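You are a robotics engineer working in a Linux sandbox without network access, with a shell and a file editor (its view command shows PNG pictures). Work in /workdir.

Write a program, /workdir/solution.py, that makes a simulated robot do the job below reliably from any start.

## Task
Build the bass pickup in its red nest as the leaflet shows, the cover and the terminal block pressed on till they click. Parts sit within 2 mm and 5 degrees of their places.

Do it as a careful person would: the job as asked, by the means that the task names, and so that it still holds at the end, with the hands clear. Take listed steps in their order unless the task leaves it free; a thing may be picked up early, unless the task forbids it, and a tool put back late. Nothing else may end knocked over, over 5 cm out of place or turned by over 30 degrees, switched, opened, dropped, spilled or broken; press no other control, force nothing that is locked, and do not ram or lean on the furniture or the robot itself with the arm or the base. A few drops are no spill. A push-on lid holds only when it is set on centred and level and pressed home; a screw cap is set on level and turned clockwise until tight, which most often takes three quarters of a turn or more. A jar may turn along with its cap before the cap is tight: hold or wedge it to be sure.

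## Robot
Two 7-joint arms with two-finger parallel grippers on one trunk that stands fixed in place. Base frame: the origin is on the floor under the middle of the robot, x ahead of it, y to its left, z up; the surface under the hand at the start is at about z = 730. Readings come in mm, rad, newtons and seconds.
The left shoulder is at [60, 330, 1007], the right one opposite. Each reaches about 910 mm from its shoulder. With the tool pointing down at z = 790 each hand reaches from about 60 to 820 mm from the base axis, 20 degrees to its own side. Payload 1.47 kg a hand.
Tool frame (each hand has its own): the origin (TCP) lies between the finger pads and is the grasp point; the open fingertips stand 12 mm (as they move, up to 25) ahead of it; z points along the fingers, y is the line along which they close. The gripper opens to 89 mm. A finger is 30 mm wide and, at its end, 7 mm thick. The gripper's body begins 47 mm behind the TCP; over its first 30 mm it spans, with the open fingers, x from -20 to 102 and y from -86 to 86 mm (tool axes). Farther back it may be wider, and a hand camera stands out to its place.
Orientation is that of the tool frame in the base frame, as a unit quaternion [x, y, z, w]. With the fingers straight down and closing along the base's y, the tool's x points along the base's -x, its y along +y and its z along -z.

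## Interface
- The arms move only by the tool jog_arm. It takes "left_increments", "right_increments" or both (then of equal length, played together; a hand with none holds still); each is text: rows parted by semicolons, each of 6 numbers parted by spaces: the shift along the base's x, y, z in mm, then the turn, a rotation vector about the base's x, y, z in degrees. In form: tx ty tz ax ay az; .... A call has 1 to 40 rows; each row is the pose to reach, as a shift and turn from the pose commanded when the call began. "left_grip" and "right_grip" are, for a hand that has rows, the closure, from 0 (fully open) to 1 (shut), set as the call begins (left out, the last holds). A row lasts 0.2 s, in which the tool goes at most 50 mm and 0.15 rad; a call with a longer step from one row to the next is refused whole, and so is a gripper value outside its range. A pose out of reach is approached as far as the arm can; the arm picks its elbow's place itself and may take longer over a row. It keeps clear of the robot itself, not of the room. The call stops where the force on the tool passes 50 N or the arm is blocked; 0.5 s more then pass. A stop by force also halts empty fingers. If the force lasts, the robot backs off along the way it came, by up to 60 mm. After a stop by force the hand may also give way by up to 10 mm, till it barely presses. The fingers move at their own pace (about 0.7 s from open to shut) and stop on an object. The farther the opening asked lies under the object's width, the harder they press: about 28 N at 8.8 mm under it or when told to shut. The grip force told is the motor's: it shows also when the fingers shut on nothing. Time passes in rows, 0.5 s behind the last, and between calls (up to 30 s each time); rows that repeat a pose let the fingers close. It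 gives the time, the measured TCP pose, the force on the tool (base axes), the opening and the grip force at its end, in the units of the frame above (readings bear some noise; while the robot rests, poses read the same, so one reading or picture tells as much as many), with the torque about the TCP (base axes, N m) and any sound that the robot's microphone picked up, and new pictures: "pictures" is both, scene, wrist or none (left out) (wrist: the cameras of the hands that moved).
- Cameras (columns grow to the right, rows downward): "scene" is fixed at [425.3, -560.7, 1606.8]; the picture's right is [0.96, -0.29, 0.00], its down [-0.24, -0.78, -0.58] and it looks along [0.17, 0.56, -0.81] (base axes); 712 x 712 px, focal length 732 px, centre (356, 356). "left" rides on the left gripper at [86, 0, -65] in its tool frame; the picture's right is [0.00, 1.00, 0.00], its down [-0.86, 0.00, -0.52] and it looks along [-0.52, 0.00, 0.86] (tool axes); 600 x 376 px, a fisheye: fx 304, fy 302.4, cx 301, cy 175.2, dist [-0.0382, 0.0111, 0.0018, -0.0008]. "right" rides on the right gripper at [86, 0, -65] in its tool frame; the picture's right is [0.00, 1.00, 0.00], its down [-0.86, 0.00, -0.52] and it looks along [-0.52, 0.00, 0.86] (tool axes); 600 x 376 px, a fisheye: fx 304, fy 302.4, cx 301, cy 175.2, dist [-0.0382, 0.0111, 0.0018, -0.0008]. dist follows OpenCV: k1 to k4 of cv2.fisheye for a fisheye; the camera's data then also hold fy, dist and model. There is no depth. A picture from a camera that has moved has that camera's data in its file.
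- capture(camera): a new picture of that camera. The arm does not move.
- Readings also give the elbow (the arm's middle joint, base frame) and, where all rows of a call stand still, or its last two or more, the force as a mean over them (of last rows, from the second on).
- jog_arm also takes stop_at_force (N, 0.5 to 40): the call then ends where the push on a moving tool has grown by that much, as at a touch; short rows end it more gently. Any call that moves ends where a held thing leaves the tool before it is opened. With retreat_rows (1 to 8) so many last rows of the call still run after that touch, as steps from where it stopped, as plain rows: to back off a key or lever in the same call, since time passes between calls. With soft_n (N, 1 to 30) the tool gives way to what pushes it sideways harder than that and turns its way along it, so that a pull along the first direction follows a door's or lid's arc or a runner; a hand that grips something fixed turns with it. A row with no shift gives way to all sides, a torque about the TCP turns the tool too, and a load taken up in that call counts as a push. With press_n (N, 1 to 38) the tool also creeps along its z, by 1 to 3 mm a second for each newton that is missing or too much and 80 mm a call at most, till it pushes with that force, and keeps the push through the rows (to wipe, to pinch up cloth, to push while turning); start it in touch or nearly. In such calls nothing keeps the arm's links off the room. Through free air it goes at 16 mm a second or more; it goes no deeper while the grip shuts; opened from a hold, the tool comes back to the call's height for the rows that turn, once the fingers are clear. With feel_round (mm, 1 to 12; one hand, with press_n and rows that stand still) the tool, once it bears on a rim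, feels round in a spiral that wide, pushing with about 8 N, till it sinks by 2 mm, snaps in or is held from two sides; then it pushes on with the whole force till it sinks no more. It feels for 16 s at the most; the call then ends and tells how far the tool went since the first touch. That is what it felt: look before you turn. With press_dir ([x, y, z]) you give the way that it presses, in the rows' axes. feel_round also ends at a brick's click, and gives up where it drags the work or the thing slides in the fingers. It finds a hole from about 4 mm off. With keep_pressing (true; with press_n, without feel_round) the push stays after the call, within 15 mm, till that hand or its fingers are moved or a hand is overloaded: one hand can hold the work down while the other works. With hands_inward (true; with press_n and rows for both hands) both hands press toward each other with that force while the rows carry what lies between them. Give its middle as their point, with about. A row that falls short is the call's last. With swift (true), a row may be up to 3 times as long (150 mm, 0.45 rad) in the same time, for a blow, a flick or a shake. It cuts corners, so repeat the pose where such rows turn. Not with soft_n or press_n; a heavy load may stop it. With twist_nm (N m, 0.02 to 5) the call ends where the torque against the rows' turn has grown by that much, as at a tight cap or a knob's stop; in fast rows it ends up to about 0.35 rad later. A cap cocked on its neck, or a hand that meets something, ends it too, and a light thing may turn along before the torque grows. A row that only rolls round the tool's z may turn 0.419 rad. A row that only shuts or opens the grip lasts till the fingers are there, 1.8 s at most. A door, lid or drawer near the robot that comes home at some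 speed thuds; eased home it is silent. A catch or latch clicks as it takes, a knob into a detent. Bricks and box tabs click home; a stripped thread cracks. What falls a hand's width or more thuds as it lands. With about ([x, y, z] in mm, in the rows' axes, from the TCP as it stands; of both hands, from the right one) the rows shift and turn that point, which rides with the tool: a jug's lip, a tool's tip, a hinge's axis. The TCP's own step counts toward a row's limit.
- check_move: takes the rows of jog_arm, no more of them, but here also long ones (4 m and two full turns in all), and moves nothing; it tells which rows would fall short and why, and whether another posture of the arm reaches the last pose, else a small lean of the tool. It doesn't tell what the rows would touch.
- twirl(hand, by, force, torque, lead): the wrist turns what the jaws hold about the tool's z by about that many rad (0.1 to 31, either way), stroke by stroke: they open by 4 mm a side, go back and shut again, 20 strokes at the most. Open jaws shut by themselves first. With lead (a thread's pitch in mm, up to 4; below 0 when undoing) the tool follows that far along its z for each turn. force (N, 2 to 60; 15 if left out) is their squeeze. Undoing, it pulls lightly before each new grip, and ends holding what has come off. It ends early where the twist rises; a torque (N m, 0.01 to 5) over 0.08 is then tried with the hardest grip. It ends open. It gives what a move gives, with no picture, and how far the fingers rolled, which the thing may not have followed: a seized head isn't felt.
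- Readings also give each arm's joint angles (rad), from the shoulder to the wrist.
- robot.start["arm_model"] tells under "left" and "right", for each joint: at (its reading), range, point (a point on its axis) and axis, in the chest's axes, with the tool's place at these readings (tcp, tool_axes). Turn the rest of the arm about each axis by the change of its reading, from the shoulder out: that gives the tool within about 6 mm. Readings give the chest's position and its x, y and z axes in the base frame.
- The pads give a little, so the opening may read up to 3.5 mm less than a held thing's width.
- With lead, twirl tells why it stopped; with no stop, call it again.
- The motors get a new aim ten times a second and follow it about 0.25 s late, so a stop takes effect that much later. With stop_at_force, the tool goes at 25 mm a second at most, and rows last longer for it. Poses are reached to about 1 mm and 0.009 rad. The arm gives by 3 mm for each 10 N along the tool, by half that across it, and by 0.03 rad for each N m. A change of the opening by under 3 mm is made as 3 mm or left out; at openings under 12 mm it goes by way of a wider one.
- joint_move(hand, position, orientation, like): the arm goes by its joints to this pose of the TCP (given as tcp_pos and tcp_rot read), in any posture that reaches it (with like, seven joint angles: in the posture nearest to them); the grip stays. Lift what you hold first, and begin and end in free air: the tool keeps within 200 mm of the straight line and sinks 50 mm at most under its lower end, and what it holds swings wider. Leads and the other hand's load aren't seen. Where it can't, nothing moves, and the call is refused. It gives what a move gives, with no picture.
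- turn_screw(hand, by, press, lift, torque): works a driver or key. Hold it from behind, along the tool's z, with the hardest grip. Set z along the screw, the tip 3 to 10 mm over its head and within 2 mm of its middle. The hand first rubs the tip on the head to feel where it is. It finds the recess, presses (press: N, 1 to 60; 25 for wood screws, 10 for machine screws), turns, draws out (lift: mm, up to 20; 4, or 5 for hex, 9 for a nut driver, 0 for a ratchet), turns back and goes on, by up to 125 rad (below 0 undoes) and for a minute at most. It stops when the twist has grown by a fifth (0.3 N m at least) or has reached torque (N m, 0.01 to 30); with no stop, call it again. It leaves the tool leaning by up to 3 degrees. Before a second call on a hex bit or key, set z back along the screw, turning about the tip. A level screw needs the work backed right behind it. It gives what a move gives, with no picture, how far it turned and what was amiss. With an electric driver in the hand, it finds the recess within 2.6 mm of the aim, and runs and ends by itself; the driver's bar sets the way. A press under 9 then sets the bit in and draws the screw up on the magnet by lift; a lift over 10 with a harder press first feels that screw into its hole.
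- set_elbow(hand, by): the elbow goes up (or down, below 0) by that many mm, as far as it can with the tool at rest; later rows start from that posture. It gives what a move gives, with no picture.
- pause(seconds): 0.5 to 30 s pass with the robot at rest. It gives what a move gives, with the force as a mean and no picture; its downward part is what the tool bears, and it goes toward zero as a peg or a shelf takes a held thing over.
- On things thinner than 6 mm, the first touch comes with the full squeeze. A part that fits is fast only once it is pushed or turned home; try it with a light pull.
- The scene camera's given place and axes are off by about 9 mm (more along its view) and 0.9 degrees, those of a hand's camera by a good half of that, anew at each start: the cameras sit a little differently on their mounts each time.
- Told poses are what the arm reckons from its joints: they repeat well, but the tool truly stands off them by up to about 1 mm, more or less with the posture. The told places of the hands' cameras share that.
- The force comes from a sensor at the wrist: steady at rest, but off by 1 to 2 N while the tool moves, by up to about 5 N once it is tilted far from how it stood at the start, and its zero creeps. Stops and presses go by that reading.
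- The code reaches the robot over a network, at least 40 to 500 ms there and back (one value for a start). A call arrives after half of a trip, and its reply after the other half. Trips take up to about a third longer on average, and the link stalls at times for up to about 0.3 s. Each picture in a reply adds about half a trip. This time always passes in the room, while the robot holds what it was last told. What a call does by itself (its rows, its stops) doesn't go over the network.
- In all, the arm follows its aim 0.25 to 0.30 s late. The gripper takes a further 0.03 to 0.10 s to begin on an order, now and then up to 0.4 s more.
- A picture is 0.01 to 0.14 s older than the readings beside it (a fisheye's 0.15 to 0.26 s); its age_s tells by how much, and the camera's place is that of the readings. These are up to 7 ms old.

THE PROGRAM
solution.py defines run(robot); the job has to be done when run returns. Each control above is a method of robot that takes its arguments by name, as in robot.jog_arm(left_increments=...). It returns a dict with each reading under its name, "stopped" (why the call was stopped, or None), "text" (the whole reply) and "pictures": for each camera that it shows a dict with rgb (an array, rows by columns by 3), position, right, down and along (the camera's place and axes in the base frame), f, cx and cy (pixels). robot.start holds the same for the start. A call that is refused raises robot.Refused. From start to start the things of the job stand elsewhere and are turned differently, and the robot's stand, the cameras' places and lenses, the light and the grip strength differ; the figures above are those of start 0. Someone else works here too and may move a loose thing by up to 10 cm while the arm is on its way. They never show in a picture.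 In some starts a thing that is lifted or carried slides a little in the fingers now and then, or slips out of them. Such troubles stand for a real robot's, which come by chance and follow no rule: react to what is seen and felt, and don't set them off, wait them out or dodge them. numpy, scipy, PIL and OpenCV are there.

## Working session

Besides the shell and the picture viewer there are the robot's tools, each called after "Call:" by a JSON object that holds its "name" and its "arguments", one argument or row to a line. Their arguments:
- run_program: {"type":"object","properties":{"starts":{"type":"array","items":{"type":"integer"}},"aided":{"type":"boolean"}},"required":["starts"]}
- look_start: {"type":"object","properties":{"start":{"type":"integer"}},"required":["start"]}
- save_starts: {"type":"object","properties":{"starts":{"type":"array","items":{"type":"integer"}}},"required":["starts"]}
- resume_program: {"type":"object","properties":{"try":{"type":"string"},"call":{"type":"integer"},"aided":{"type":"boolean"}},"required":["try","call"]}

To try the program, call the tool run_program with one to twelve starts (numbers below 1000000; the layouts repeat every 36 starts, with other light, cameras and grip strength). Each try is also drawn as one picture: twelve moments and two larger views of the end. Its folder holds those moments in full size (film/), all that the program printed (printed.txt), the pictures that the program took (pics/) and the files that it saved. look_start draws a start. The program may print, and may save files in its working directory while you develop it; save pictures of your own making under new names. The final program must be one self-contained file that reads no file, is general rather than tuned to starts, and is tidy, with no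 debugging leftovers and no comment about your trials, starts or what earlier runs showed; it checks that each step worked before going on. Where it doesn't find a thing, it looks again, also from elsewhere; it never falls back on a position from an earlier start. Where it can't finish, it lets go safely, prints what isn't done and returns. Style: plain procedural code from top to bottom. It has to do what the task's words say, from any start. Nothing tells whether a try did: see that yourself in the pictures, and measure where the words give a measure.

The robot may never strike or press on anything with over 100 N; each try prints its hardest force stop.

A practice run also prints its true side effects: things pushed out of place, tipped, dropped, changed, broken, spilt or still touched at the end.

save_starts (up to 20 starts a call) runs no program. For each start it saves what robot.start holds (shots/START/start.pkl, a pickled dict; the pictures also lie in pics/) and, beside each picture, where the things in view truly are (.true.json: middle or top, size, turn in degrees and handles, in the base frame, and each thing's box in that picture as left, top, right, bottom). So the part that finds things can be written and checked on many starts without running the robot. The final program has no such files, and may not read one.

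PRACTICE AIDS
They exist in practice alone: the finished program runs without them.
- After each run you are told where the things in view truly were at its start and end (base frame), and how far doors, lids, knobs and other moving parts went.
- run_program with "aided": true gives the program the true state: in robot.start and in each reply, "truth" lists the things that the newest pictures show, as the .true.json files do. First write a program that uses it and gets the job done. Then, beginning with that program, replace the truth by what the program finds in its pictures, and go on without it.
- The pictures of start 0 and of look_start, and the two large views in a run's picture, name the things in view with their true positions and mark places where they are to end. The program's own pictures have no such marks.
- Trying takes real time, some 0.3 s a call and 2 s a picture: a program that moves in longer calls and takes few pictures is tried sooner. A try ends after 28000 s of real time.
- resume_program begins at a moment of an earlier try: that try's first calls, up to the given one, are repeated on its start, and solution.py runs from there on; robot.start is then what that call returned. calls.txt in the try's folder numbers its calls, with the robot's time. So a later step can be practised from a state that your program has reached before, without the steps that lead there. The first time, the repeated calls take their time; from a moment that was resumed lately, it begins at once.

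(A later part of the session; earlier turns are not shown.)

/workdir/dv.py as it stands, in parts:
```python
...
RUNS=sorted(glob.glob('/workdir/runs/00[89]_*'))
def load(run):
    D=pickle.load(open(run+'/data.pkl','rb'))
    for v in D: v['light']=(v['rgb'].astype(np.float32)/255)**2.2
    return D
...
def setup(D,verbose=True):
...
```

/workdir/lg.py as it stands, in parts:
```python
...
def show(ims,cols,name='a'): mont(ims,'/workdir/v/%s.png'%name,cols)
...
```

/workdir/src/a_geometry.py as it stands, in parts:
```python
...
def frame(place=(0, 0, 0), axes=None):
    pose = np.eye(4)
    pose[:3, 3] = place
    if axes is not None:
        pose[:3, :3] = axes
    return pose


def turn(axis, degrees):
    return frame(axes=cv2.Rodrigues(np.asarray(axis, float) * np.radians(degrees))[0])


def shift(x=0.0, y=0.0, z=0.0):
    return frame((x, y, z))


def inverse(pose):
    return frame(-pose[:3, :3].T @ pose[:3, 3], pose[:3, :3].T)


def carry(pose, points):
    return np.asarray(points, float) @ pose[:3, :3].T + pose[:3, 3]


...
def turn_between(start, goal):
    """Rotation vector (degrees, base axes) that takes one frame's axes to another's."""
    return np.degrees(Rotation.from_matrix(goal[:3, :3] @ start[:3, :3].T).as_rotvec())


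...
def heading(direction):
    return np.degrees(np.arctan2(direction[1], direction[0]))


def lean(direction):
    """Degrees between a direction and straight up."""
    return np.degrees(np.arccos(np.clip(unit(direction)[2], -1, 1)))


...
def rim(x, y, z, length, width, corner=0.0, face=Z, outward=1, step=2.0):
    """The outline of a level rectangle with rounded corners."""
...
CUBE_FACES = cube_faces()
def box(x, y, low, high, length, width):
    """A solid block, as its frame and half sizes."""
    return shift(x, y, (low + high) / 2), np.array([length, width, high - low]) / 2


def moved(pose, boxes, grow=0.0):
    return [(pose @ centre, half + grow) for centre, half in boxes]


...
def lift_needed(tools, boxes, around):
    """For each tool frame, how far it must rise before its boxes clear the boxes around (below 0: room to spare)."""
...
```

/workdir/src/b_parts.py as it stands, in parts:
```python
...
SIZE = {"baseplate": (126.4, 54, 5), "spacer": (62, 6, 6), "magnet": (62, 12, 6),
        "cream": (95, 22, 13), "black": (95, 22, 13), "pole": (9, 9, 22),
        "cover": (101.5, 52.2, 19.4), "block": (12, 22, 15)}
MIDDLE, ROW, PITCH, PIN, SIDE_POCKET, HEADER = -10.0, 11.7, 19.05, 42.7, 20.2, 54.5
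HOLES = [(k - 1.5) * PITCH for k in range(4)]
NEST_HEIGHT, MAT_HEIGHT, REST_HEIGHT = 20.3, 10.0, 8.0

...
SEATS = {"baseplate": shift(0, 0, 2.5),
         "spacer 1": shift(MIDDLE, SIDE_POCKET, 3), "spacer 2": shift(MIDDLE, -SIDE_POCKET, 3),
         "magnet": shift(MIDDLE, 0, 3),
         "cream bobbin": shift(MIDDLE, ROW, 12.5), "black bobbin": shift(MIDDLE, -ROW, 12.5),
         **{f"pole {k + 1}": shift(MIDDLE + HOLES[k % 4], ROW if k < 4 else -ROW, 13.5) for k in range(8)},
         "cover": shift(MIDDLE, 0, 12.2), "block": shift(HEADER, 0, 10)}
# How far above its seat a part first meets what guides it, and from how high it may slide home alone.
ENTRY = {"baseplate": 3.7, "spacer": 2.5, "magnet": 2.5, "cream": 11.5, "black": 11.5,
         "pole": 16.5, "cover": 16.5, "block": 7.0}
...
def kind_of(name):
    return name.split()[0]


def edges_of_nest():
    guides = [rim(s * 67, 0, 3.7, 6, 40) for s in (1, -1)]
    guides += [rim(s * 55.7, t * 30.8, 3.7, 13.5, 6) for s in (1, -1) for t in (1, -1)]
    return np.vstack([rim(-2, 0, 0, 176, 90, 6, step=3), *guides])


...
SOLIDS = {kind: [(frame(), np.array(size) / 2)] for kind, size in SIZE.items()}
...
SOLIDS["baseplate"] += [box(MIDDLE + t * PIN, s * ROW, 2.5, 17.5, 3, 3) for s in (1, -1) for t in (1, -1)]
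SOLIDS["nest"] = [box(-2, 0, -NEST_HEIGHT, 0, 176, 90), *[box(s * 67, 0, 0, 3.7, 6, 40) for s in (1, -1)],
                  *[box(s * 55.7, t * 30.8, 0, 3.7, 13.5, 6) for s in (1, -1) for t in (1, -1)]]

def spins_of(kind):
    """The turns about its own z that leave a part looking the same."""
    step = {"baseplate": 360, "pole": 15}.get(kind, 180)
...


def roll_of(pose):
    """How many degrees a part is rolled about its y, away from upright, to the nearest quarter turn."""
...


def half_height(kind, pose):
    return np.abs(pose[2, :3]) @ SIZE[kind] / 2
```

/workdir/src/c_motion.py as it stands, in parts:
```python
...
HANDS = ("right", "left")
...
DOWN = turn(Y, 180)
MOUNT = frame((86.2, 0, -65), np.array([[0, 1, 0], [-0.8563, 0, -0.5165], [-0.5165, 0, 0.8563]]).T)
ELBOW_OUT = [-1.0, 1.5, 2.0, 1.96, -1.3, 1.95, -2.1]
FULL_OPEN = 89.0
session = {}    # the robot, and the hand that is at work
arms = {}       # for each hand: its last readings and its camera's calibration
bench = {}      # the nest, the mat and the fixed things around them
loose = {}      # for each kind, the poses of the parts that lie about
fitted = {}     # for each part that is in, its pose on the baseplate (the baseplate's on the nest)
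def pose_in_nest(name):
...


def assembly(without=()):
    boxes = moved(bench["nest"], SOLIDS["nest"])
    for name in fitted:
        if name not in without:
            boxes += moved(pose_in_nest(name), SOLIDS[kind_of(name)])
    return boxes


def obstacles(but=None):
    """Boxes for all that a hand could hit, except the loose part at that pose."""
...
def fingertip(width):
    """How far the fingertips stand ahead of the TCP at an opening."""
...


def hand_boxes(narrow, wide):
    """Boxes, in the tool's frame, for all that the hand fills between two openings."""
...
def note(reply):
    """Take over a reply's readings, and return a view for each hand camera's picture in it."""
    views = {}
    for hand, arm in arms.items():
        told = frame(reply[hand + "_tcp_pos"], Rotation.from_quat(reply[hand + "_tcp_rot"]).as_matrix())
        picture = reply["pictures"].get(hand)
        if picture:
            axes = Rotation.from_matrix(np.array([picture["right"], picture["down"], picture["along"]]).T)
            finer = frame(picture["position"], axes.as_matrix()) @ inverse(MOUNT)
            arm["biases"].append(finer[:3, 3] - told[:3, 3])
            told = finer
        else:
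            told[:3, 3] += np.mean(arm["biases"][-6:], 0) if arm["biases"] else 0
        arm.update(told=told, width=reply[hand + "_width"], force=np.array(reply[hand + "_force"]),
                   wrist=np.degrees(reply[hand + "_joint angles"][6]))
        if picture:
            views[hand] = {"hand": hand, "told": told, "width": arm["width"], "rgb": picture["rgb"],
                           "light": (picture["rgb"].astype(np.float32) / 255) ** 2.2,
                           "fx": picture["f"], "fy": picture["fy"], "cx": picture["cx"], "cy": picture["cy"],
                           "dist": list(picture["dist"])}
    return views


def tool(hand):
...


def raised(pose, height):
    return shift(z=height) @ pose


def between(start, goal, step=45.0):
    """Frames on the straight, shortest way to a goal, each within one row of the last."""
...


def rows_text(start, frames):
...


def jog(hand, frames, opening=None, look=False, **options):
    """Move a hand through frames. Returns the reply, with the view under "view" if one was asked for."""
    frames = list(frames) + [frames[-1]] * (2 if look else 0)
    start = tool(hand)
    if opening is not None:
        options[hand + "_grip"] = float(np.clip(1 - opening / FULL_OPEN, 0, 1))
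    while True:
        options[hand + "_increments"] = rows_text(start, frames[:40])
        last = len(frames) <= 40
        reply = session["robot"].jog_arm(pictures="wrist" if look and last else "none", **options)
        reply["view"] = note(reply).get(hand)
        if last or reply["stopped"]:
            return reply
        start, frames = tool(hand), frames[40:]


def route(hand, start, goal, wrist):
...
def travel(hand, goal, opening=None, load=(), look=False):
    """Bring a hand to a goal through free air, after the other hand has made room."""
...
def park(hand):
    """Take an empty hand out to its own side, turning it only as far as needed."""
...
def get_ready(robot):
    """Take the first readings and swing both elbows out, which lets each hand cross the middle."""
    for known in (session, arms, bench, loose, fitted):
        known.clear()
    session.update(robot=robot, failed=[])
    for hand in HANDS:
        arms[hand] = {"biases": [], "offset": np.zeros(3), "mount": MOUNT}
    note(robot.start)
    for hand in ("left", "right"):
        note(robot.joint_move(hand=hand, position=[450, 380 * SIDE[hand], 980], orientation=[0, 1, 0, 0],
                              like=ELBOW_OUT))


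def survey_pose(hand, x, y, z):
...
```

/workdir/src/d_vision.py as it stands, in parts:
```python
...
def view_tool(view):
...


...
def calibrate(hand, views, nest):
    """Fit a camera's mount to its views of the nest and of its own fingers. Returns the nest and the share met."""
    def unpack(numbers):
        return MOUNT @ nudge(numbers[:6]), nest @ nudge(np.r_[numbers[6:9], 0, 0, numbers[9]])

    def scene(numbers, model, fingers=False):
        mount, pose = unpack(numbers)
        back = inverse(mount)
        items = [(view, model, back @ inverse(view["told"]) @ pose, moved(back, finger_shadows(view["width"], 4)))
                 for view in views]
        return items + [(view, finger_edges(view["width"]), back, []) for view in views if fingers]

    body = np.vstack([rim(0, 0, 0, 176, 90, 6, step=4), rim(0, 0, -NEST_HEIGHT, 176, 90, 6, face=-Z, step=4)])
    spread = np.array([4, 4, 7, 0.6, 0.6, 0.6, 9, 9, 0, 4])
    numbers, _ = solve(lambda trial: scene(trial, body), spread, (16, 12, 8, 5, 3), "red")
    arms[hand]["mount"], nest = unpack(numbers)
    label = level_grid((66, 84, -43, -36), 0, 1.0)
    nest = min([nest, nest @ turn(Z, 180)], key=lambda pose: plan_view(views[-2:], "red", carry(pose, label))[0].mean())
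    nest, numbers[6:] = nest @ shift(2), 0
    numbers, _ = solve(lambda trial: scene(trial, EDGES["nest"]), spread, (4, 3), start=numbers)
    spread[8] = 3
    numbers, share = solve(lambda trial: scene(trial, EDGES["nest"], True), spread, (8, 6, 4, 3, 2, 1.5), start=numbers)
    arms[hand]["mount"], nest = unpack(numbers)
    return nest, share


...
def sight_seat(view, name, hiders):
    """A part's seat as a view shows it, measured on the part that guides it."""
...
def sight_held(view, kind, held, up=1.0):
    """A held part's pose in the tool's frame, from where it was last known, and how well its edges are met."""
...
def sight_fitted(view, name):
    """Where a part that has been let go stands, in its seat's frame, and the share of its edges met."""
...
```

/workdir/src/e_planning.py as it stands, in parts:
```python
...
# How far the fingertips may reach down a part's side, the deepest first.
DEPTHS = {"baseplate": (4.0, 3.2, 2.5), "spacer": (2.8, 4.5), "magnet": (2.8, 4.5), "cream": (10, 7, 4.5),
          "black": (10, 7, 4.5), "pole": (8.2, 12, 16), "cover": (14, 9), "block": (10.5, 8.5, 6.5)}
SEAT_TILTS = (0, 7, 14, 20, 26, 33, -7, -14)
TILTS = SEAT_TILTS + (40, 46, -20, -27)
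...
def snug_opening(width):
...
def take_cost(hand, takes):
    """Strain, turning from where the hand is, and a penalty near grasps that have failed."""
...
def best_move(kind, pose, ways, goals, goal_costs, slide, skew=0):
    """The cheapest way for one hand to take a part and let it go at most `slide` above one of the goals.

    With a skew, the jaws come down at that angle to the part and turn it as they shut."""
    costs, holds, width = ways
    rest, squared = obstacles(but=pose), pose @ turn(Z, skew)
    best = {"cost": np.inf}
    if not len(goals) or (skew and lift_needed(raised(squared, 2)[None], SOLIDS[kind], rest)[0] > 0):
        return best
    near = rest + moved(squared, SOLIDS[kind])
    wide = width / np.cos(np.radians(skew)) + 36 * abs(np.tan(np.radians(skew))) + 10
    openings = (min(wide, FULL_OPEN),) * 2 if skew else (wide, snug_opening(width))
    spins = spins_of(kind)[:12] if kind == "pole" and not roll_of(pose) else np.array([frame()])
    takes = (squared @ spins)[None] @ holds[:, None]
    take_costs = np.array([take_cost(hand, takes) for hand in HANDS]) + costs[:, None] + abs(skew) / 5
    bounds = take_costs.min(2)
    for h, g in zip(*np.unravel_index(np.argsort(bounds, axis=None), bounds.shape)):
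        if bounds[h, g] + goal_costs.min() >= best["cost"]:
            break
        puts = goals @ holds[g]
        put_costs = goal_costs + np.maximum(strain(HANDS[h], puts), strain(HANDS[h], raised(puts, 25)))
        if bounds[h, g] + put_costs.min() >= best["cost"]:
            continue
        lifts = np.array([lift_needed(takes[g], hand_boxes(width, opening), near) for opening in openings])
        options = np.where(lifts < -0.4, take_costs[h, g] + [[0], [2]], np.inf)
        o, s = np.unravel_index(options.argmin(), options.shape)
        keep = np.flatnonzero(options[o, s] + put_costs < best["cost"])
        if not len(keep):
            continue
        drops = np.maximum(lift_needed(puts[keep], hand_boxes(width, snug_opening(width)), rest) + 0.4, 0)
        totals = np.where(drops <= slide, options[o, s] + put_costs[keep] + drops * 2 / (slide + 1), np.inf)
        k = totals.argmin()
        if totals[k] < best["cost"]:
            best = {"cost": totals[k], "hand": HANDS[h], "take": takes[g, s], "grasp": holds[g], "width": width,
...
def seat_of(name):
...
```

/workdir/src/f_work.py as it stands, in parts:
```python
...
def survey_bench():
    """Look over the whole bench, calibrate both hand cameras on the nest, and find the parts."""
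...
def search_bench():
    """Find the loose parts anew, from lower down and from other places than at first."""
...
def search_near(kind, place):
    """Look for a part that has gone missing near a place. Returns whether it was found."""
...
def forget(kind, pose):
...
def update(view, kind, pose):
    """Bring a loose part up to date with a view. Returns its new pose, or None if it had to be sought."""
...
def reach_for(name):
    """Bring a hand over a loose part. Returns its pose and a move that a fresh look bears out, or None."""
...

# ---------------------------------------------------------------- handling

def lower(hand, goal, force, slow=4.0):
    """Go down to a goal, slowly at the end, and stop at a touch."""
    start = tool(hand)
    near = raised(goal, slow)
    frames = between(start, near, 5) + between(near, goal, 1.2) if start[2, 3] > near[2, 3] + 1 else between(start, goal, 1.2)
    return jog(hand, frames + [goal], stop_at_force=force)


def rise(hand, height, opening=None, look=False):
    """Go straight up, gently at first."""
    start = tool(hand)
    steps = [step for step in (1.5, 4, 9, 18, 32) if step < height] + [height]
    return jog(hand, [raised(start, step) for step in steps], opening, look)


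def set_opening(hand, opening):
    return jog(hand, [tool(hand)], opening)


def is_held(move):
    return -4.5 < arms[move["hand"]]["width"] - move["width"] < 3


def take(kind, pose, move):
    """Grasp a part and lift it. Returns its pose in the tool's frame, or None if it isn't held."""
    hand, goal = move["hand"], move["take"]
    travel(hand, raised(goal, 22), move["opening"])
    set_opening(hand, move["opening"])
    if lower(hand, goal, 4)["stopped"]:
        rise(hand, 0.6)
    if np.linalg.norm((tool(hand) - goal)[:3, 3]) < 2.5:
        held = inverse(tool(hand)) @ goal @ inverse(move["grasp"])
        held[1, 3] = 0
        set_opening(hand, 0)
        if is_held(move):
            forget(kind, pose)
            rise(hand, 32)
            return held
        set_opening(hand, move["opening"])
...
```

View /workdir/runs/012_start122/film.png

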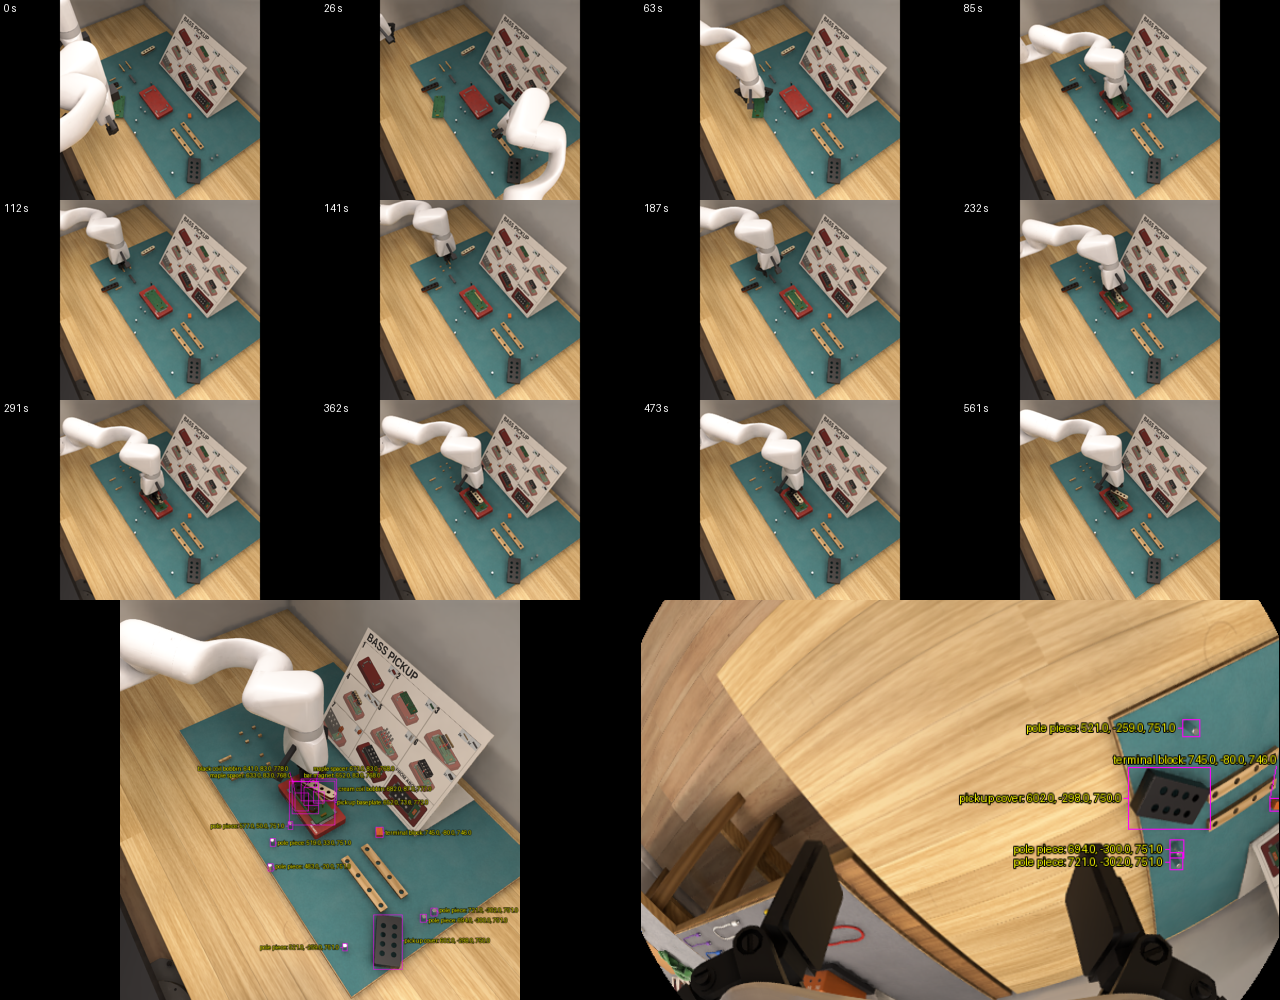

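```bash
cd /workdir && cp -r src src_old1 && python3 - <<'EOF'
import re
def sub(fn,a,b,c=1):
    s=open(fn).read(); assert s.count(a)>=1,(fn,a); open(fn,'w').write(s.replace(a,b) if c==0 else s.replace(a,b,c))
B='src/b_parts.py'
sub(B,'NEST_HEIGHT, MAT_HEIGHT, REST_HEIGHT = 20.3, 10.0, 8.0','NEST_HEIGHT, MAT_HEIGHT, REST_HEIGHT, GUIDE_HEIGHT = 22.0, 10.0, 8.0, 2.0')
sub(B,'SIDE_POCKET, 3)','SIDE_POCKET, 3.2)',0); sub(B,'shift(MIDDLE, 0, 3)','shift(MIDDLE, 0, 3.2)'); sub(B,'ROW, 12.5)','ROW, 13)',0)
sub(B,'''    guides = [rim(s * 67, 0, 3.7, 6, 40) for s in (1, -1)]
    guides += [rim(s * 55.7, t * 30.8, 3.7, 13.5, 6) for s in (1, -1) for t in (1, -1)]
    return np.vstack([rim(-2, 0, 0, 176, 90, 6, step=3), *guides])''','''    guides = [rim(s * 67, 0, 1.8, 6, 40) for s in (1, -1)]
    guides += [rim(s * 55.7, t * 30.8, 1.8, 13.5, 6) for s in (1, -1) for t in (1, -1)]
    return np.vstack([rim(-2, 0, -1.9, 176, 90, 6, step=3), *guides])''')
sub(B,'''*[box(s * 67, 0, 0, 3.7, 6, 40) for s in (1, -1)],
                  *[box(s * 55.7, t * 30.8, 0, 3.7, 13.5, 6)''','''*[box(s * 67, 0, 0, GUIDE_HEIGHT, 6, 40) for s in (1, -1)],
                  *[box(s * 55.7, t * 30.8, 0, GUIDE_HEIGHT, 13.5, 6)''')
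sub(B,'''ENTRY = {"baseplate": 3.7, "spacer": 2.5, "magnet": 2.5, "cream": 11.5, "black": 11.5,''','''ENTRY = {"baseplate": 2.5, "spacer": 2.5, "magnet": 2.5, "cream": 11.5, "black": 11.5,''')
D='src/d_vision.py'
sub(D,'rim(0, 0, 0, 176, 90, 6, step=4)','rim(0, 0, -1.9, 176, 90, 6, step=4)')
C='src/c_motion.py'
sub(C,'''    views = {}
    for hand, arm in arms.items():''','''    views = {}
    session["clicks"] += any(word in str(reply.get("heard")) for word in ("click", "snap"))
    for hand, arm in arms.items():''')
sub(C,'''def raised(pose, height):''','''def aim(hand):
    """The pose that a hand was last told to take. The tool stands within a millimetre of it."""
    return frame(arms[hand]["offset"]) @ arms[hand]["aim"]


def settle(hand, sent=None):
    """Keep track of a hand's aim: the pose that it was sent to, drawn toward the readings."""
    arm = arms[hand]
    arm["aim"] = arm["told"]
    if sent is not None:
        way, swing = (sent - tool(hand))[:3, 3], turn_between(tool(hand), sent)
        if np.linalg.norm(way) < 2 and np.linalg.norm(swing) < 1.5:
            arm["aim"] = frame(arm["told"][:3, 3] + 0.75 * way, (turn(swing, 0.75) @ arm["told"])[:3, :3])


def raised(pose, height):''')
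sub(C,'''    start = tool(hand)
    if opening is not None:
        options[hand + "_grip"] = float(np.clip(1 - opening / FULL_OPEN, 0, 1))
    while True:
        options[hand + "_increments"] = rows_text(start, frames[:40])
        last = len(frames) <= 40
        reply = session["robot"].jog_arm(pictures="wrist" if look and last else "none", **options)
        reply["view"] = note(reply).get(hand)
        if last or reply["stopped"]:
            return reply
        start, frames = tool(hand), frames[40:]
''','''    if opening is not None:
        options[hand + "_grip"] = float(np.clip(1 - opening / FULL_OPEN, 0, 1))
    while True:
        rows, frames = frames[:40], frames[40:]
        options[hand + "_increments"] = rows_text(aim(hand), rows)
        reply = session["robot"].jog_arm(pictures="wrist" if look and not frames else "none", **options)
        reply["view"] = note(reply).get(hand)
        settle(hand, None if reply["stopped"] or "press_n" in options else rows[-1])
        if not frames or reply["stopped"]:
            return reply
        frames = between(aim(hand), frames[0], 48)[:-1] + frames
''')
sub(C,'''    start = tool(hand)
    straight = route''','''    start = aim(hand)
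    straight = route''')
sub(C,'session.update(robot=robot, failed=[])','session.update(robot=robot, failed=[], clicks=0)')
sub(C,'''like=ELBOW_OUT))
''','''like=ELBOW_OUT))
        settle(hand)
''')
sub(C,'''            boxes += moved(pose_in_nest(name), SOLIDS[kind_of(name)])''','''            boxes += moved(pose_in_nest(name), SOLIDS[kind_of(name)], (0.7, 0.7, 0) if kind_of(name) == "pole" else 0)''')
E='src/e_planning.py'
sub(E,'"baseplate": (4.0, 3.2, 2.5)','"baseplate": (4.2,)')
sub(E,'''    near = rest + moved(squared, SOLIDS[kind])
''','''    near = rest[2:] + moved(squared, SOLIDS[kind])
''')
sub(E,'''        options = np.where(lifts < -0.4, take_costs[h, g] + [[0], [2]], np.inf)
''','''        short = np.maximum(lift_needed(takes[g], hand_boxes(width, width + 2), bench["floors"]) + 0.4, 0)
        options = np.where((lifts < -0.4) & (short <= FALL_SHORT.get(kind, 0)),
                           take_costs[h, g] + 2 * short + [[0], [2]], np.inf)
''')
sub(E,'''SEAT_TILTS =''','''# How far short of that the floor may stop them.
FALL_SHORT = {"baseplate": 2.4}
SEAT_TILTS =''')
F='src/f_work.py'
s=open(F).read()
i=s.index('# ---------------------------------------------------------------- handling')
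s=s[:i]+'''# ---------------------------------------------------------------- handling

def lower(hand, goal, force, slow=4.0):
    """Go down to a goal, slowly at the end, and stop at a touch."""
    start, near = aim(hand), raised(goal, slow)
    if start[2, 3] > near[2, 3] + 1:
        frames = between(start, near, 5) + between(near, goal, 1.2)
    else:
        frames = between(start, goal, 1.2)
    return jog(hand, frames + [goal], stop_at_force=force)


def rise(hand, height, opening=None, look=False):
    """Go straight up, gently at first."""
    steps = [step for step in (1.5, 4, 9, 18, 32) if step < height] + [height]
    return jog(hand, [raised(aim(hand), step) for step in steps], opening, look)


def set_opening(hand, opening):
    return jog(hand, [aim(hand)], opening)


def is_held(move):
    return -4.5 < arms[move["hand"]]["width"] - move["width"] < 3


def take(kind, pose, move):
    """Grasp a part and lift it. Returns its pose in the tool's frame, or None if it isn't held."""
    hand, goal = move["hand"], move["take"]
    travel(hand, raised(goal, 22), move["opening"])
    set_opening(hand, move["opening"])
    touched = lower(hand, goal, 3)["stopped"]
    if np.linalg.norm((tool(hand) - goal)[:3, 3]) < 2.5 + FALL_SHORT.get(kind, 0):
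        if touched:
            rise(hand, max(fingertip(move["width"]) - fingertip(move["opening"]) - 0.8, 0.3))
        set_opening(hand, 0)
        if is_held(move):
            held = inverse(tool(hand)) @ goal @ inverse(move["grasp"])
            held[1, 3] = 0
            forget(kind, pose)
            rise(hand, 18)
            return held
        set_opening(hand, move["opening"])
    session["failed"].append(goal)
    rise(hand, 32)
    return None


def bring(kind, move, held, goal, height):
    """Carry a held part to that height over a goal. Returns a view there, or None if the part was lost."""
    reply = travel(move["hand"], raised(goal @ inverse(held), height), load=moved(held, SOLIDS[kind], 2), look=True)
    return reply["view"] if is_held(move) else None


def let_go(move, opening):
    set_opening(move["hand"], opening)
    rise(move["hand"], 20)


def set_down(kind, move, held, goal):
    """Stand a held part on the bench for another grasp. Returns whether it got there."""
    hand = move["hand"]
    view = bring(kind, move, held, goal, 22)
    if view is None:
        return False
    held, _ = sight_held(view, kind, held)
    jog(hand, between(aim(hand), raised(goal @ inverse(held), 12), 10))
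    lower(hand, raised(goal @ inverse(held), -4), 2.5, 8)
    pose, roll = tool(hand) @ held, roll_of(goal)
    let_go(move, move["width"] + 12)
    rise(hand, 25)
    level = goal[2, 3] - half_height(kind, goal) + half_height(kind, turn(Y, roll))
    loose[kind].insert(0, shift(*pose[:2, 3], level) @ turn(Z, heading(pose[:3, 1]) - 90) @ turn(Y, roll))
    return True


def line_up(name, move, held, view):
    """Bring a held part exactly over its seat, just clear of what guides it.

    Returns the tool frame that would seat it and the part's pose in the tool's frame, or None if it was lost."""
    kind, hand = kind_of(name), move["hand"]
    for look in range(4):
        held, _ = sight_held(view, kind, held)
        part = view_tool(view) @ held
        seats = sight_seat(view, name, moved(part, SOLIDS[kind], 0.7)) @ spins_of(kind)
        seat = max(seats, key=lambda pose: np.sum(pose[:3, :3] * part[:3, :3]))
        corners = CUBE_FACES[5, ::8] * SIZE[kind] / 2
        errors = carry(part, corners) - carry(raised(seat, ENTRY[kind] + 3), corners)
        done = look == 3 or np.linalg.norm(errors, axis=1).max() < 2
        over = raised(seat @ inverse(held), ENTRY[kind] + 3)
        view = jog(hand, between(aim(hand), over, 4), look=not done)["view"]
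        if not is_held(move):
            return None
        if done:
            return seat @ inverse(held), held


def feel_in(name, move, goal):
    """Lower a part that is lined up, and feel for its seat if it meets a rim. Returns whether it went in."""
    kind, hand = kind_of(name), move["hand"]
    clicks = session["clicks"]
    lower(hand, raised(goal, move["drop"] - 1.5), 3, ENTRY[kind] + 6)
    for width in (3, 5):
        gap = tool(hand)[2, 3] - goal[2, 3]
        if session["clicks"] > clicks or not is_held(move) or gap < move["drop"] + SURELY_IN[kind]:
            break
        jog(hand, [aim(hand)] * 2, press_n=FEEL_FORCE.get(kind, 4), feel_round=width, press_dir=[0, 0, -1])
        if ENTRY[kind] < 3 and tool(hand)[2, 3] - goal[2, 3] < 1.4:
            break
    gap = tool(hand)[2, 3] - goal[2, 3]
    return is_held(move) and (session["clicks"] > clicks or gap < move["drop"] + max(SURELY_IN[kind], 2.2))


SURELY_IN = {"baseplate": -9, "spacer": -9, "magnet": -9, "cream": 3, "black": 3, "pole": 3.5, "cover": 3, "block": 1.5}
FEEL_FORCE = {"cover": 10, "block": 22}


def insert(name, move, held, origin):
    """Put a held part in its seat, or else back where it came from. Returns "in", "back" or "lost"."""
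    kind, hand = kind_of(name), move["hand"]
    view = bring(kind, move, held, move["goal"], ENTRY[kind] + 10)
    for _ in range(3):
        lined = line_up(name, move, held, view) if view else None
        if lined is None:
            return "lost"
        goal, held = lined
        if feel_in(name, move, goal):
            let_go(move, snug_opening(move["width"]))
            return "in"
        if not is_held(move):
            return "lost"
        view = rise(hand, goal[2, 3] + ENTRY[kind] + 6 - aim(hand)[2, 3], look=True)["view"]
    return "back" if set_down(kind, move, held, origin) else "lost"


def press_home(name):
    """Press on a part with the fingertips till it clicks. Returns whether it did."""
    kind, clicks = kind_of(name), session["clicks"]
    opening, spins = (37, (0, 180)) if kind == "cover" else (0, (90, 270))
    top = seat_of(name) @ shift(z=SIZE[kind][2] / 2)
    poses = np.array([top @ turn(Z, spin) @ turn(Y, tilt) @ DOWN @ shift(15 * np.sign(tilt), 0, -fingertip(opening))
                      for tilt in (0, 10, 20) for spin in spins])
    blocked = lift_needed(raised(poses, 1), hand_boxes(opening, opening), obstacles()) > 0
    costs = np.array([take_cost(hand, poses) + 50 * blocked + np.repeat([0, 3, 6], 2) for hand in HANDS])
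    h, p = np.unravel_index(costs.argmin(), costs.shape)
    hand, goal = HANDS[h], poses[p]
    view = travel(hand, raised(goal, 18), opening, look=True)["view"]
    goal = sight_seat(view, name, moved(seat_of(name), SOLIDS[kind], 1.0)) @ inverse(seat_of(name)) @ goal
    jog(hand, between(aim(hand), raised(goal, 12), 4))
    lower(hand, raised(goal, -1), 3, 8)
    for force in (22, 37):
        if session["clicks"] == clicks:
            jog(hand, [aim(hand)] * 8, press_n=force, press_dir=[0, 0, -1])
    rise(hand, 20)
    return session["clicks"] > clicks


def check(name):
    """Look at a part that has been let go, and note it as fitted if it sits in its seat."""
    view = rise(session["hand"], 18, FULL_OPEN, look=True)["view"]
    offset, share = sight_fitted(view, name)
    fitted[name] = SEATS[name] @ shift(*offset[:2, 3]) @ turn(Z, heading(offset[:3, 0]))
    return True


def install(name):
    """Fit one part. Returns whether it is in."""
    kind, searches, clicks = kind_of(name), 0, session["clicks"]
    for _ in range(12):
        found = reach_for(name)
        if found is None:
            searches += 1
            if searches > 1:
                return False
            search_bench()
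            continue
        pose, move = found
        held = take(kind, pose, move)
        if held is None:
            continue
        if move["seat"]:
            outcome = insert(name, move, held, pose)
        else:
            outcome = "back" if set_down(kind, move, held, move["goal"]) else "lost"
        if outcome == "lost":
            place = tool(move["hand"])[:3, 3]
            set_opening(move["hand"], snug_opening(move["width"]))
            search_near(kind, place)
        elif outcome == "in":
            if kind in ("cover", "block") and session["clicks"] == clicks:
                press_home(name)
            if check(name):
                return True
    return False


def run(robot):
    get_ready(robot)
    if survey_bench():
        for name in SEATS:
            if not install(name):
                break
    park(session["hand"])
    missing = [name for name in SEATS if name not in fitted]
    print("Not done: " + ", ".join(missing) if missing else "The pickup is built.")
'''
open(F,'w').write(s)
EOF
cat > dbg.py <<'EOF'


# ---- development logging
import pickle, copy, time as _time, traceback
np.set_printoptions(precision=2, suppress=True, linewidth=220)
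LOG = []; ST = {'t': 0, 'n': 0, 'truth': None, 'call': 0, 'out': None, 'flags': []}
def _six(P): return np.r_[P[:3, 3], turn_between(frame(), P)]
def _p(*a):
    if ST['out'] is None: ST['out'] = open('log.txt', 'w')
    print('%6.1f c%d' % (ST['t'], ST['call']), *a, flush=True, file=ST['out'])
_note = note
def note(reply):
    V = _note(reply); ST['t'] = reply.get('time_s', 0)
    if reply is not session['robot'].start: ST['call'] += 1
    if reply.get('truth'): ST['truth'] = reply['truth']
    extra = {k[-28:]: reply[k] for k in reply if any(w in k for w in ('sound', 'heard', 'reach', 'micro', 'first touch'))}
    stop = str(reply.get('stopped') or '').split(': ', 1)[-1].split(';')[0].replace('the force on the tool changed by as much as was asked', '')
    if stop or extra:
        h = session.get('hand'); _p('   !', stop[:110], str(extra)[:200] if extra else '', 'F', arms[h]['force'] if h else '', 'w', arms[h]['width'] if h else '')
    for v in V.values(): v['id'] = ST['call']; v['truth'] = reply.get('truth'); v['time'] = ST['t']
    ST['reply'] = reply
    return V
def _slim(a):
    if isinstance(a, dict) and 'rgb' in a: return {k: a[k] for k in a if k not in ('rgb', 'light', 'colours')}
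    if isinstance(a, (list, tuple)) and a and isinstance(a[0], dict): return [_slim(x) for x in a]
    return a
def _wrap(fn, show=None, keep=False):
    if fn not in globals(): return
    f = globals()[fn]
    def g(*a, **k):
        if keep: state = copy.deepcopy((arms, {k: v for k, v in bench.items() if k != 'bare'}, loose, fitted, [_slim(x) for x in a]))
        r = f(*a, **k)
        if keep: LOG.append({'fn': fn, 'state': state, 'result': r, 't': ST['t'], 'call': ST['call'], 'hand': session.get('hand')})
        if fn == 'map_parts': LOG[-1]['bare'] = bench['bare'].astype(np.uint8); LOG[-1]['loose'] = copy.deepcopy(loose); LOG[-1]['racks'] = copy.deepcopy(bench['racks'])
        if show:
            s = show(r, *a, **k)
            if s: _p(fn, s)
        return r
    globals()[fn] = g
def _tilt(P): return np.degrees(np.arcsin(P[2, 0]))
_wrap('calibrate', lambda r, h, *a: '%s %s %.2f %s' % (h, _six(r[0]), r[1], _six(inverse(MOUNT) @ arms[h]['mount'])))
_wrap('map_parts', lambda r, *a: ' '.join('%s:%s' % (k, ','.join(str(p[:3, 3].round().astype(int)) + ('L' if roll_of(p) else '') for p in v)) for k, v in loose.items()), True)
_wrap('examine', lambda r, v, k, g: '%s #%d ' % (k, v['id']) + ('NONE' if r is None else '%s d%s lean %.0f' % (r[:3, 3], (r - g)[:3, 3], lean(r[:3, 2]))), True)
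_wrap('plan', lambda r, n, p: '' if r else '%s NONE at %s' % (n, _six(p)), True)
_wrap('take', lambda r, k, p, m: '%s %s tilt %.0f cost %.1f drop %.1f open %.0f seat %s w %.1f %s' % (k, m['hand'], _tilt(m['take']), m['cost'], m['drop'], m['opening'], m['seat'], arms[m['hand']]['width'], 'FAILED' if r is None else ''), True)
def _sh(r, v, k, held, *a):
    ST['part'] = view_tool(v) @ r[0]
    return '%s #%d %s %.2f' % (k, v['id'], _six(inverse(held) @ r[0]), r[1])
_wrap('sight_held', _sh, True)
def _ss(r, v, n, hid):
    s = '   d%s' % _six(inverse(seat_of(n)) @ r)
    if ST.get('part') is not None:
        q = max(r @ spins_of(kind_of(n)), key=lambda p: np.sum(p[:3, :3] * ST['part'][:3, :3])); s += ' err %s' % _six(inverse(q) @ ST['part']); ST['part'] = None
    return s
_wrap('sight_seat', _ss, True)
_wrap('sight_fitted', lambda r, v, n: '%s #%d %s %.2f' % (n, v['id'], _six(r[0]), r[1]), True)
_wrap('lower', lambda r, h, g, *a: '%s left %s F %s' % ('touch' if r['stopped'] else 'free', (tool(h) - g)[:3, 3], arms[h]['force']))
_wrap('feel_in', lambda r, n, m, g: '%s %s %s drop %.1f' % (n, r, (tool(m['hand']) - g)[:3, 3], m['drop']))
_wrap('press_home', lambda r, n: '%s %s' % (n, r))
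_wrap('insert', lambda r, n, *a: '' if r == 'in' else '%s %s' % (n, r))
_wrap('set_down', lambda r, k, *a: '%s %s' % (k, r))
_wrap('install', lambda r, n: '%s %s ==========' % (n, r))
_wrap('search_near', lambda r, k, *a: '%s %s' % (k, r))
_run = run
def run(robot):
    t0 = _time.process_time()
    try: _run(robot)
    except Exception:
        _p(traceback.format_exc()); print(traceback.format_exc()[-300:])
    _p('cpu %.0f' % (_time.process_time() - t0))
    try:
        r = robot.capture(camera='scene'); LOG.append({'fn': 'end', 'truth': r.get('truth'), 'nest': bench.get('nest')})
    except Exception as e: _p('capture', e)
    pickle.dump(LOG, open('log.pkl', 'wb'))
EOF
./mk.sh dbg.py; python3 - <<'EOF'
exec(open('/workdir/lg.py').read())
zs=[]
for run in RUNS[:6]:
    D=load(run); setup(D); 
EOF
```

```text
1631 solution.py
nest [703.22  73.16 761.79] -89.94 -89.93 off [ 0.81 -0.58  0.65] share 0.66 0.67 [-3.24  3.2   1.55 -0.17  0.09  0.24] [ 0.38  5.82 16.3   0.46  0.42 -0.39]
nest [652.42  23.47 761.6 ] -89.69 -89.86 off [-0.94  0.71  0.37] share 0.72 0.70 [  0.84  -1.72 -10.38  -0.17   0.47   0.07] [-0.71  2.31 -2.85 -0.48  0.28 -0.24]
nest [653.2   74.47 762.01] -90.21 -89.86 off [0.6  0.38 0.61] share 0.75 0.71 [ 5.57  1.76 -5.72 -0.64  0.52  0.3 ] [-2.14 -2.36 -5.41  0.37 -0.15  0.17]
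nest [ 652.87 -126.76  762.63] -90.06 -90.05 off [0.55 0.22 0.17] share 0.67 0.71 [ 0.89  0.68 10.29 -0.52 -0.15  0.06] [-2.44 -1.22  9.15  0.07  0.32  0.2 ]
nest [652.36 -26.54 761.8 ] -90.07 -89.90 off [0.28 0.34 0.41] share 0.66 0.69 [-0.46 -1.07  0.82  0.41  0.46  0.26] [-2.9   1.45 -8.25 -0.1   0.09  0.42]
nest [653.3   73.31 761.86] -89.89 -89.70 off [ 0.61 -0.41  0.46] share 0.70 0.67 [ 4.52 -2.52 -6.98  0.03  0.79 -0.54] [ 1.19 -1.38  1.7  -0.12  0.09  0.04]
```

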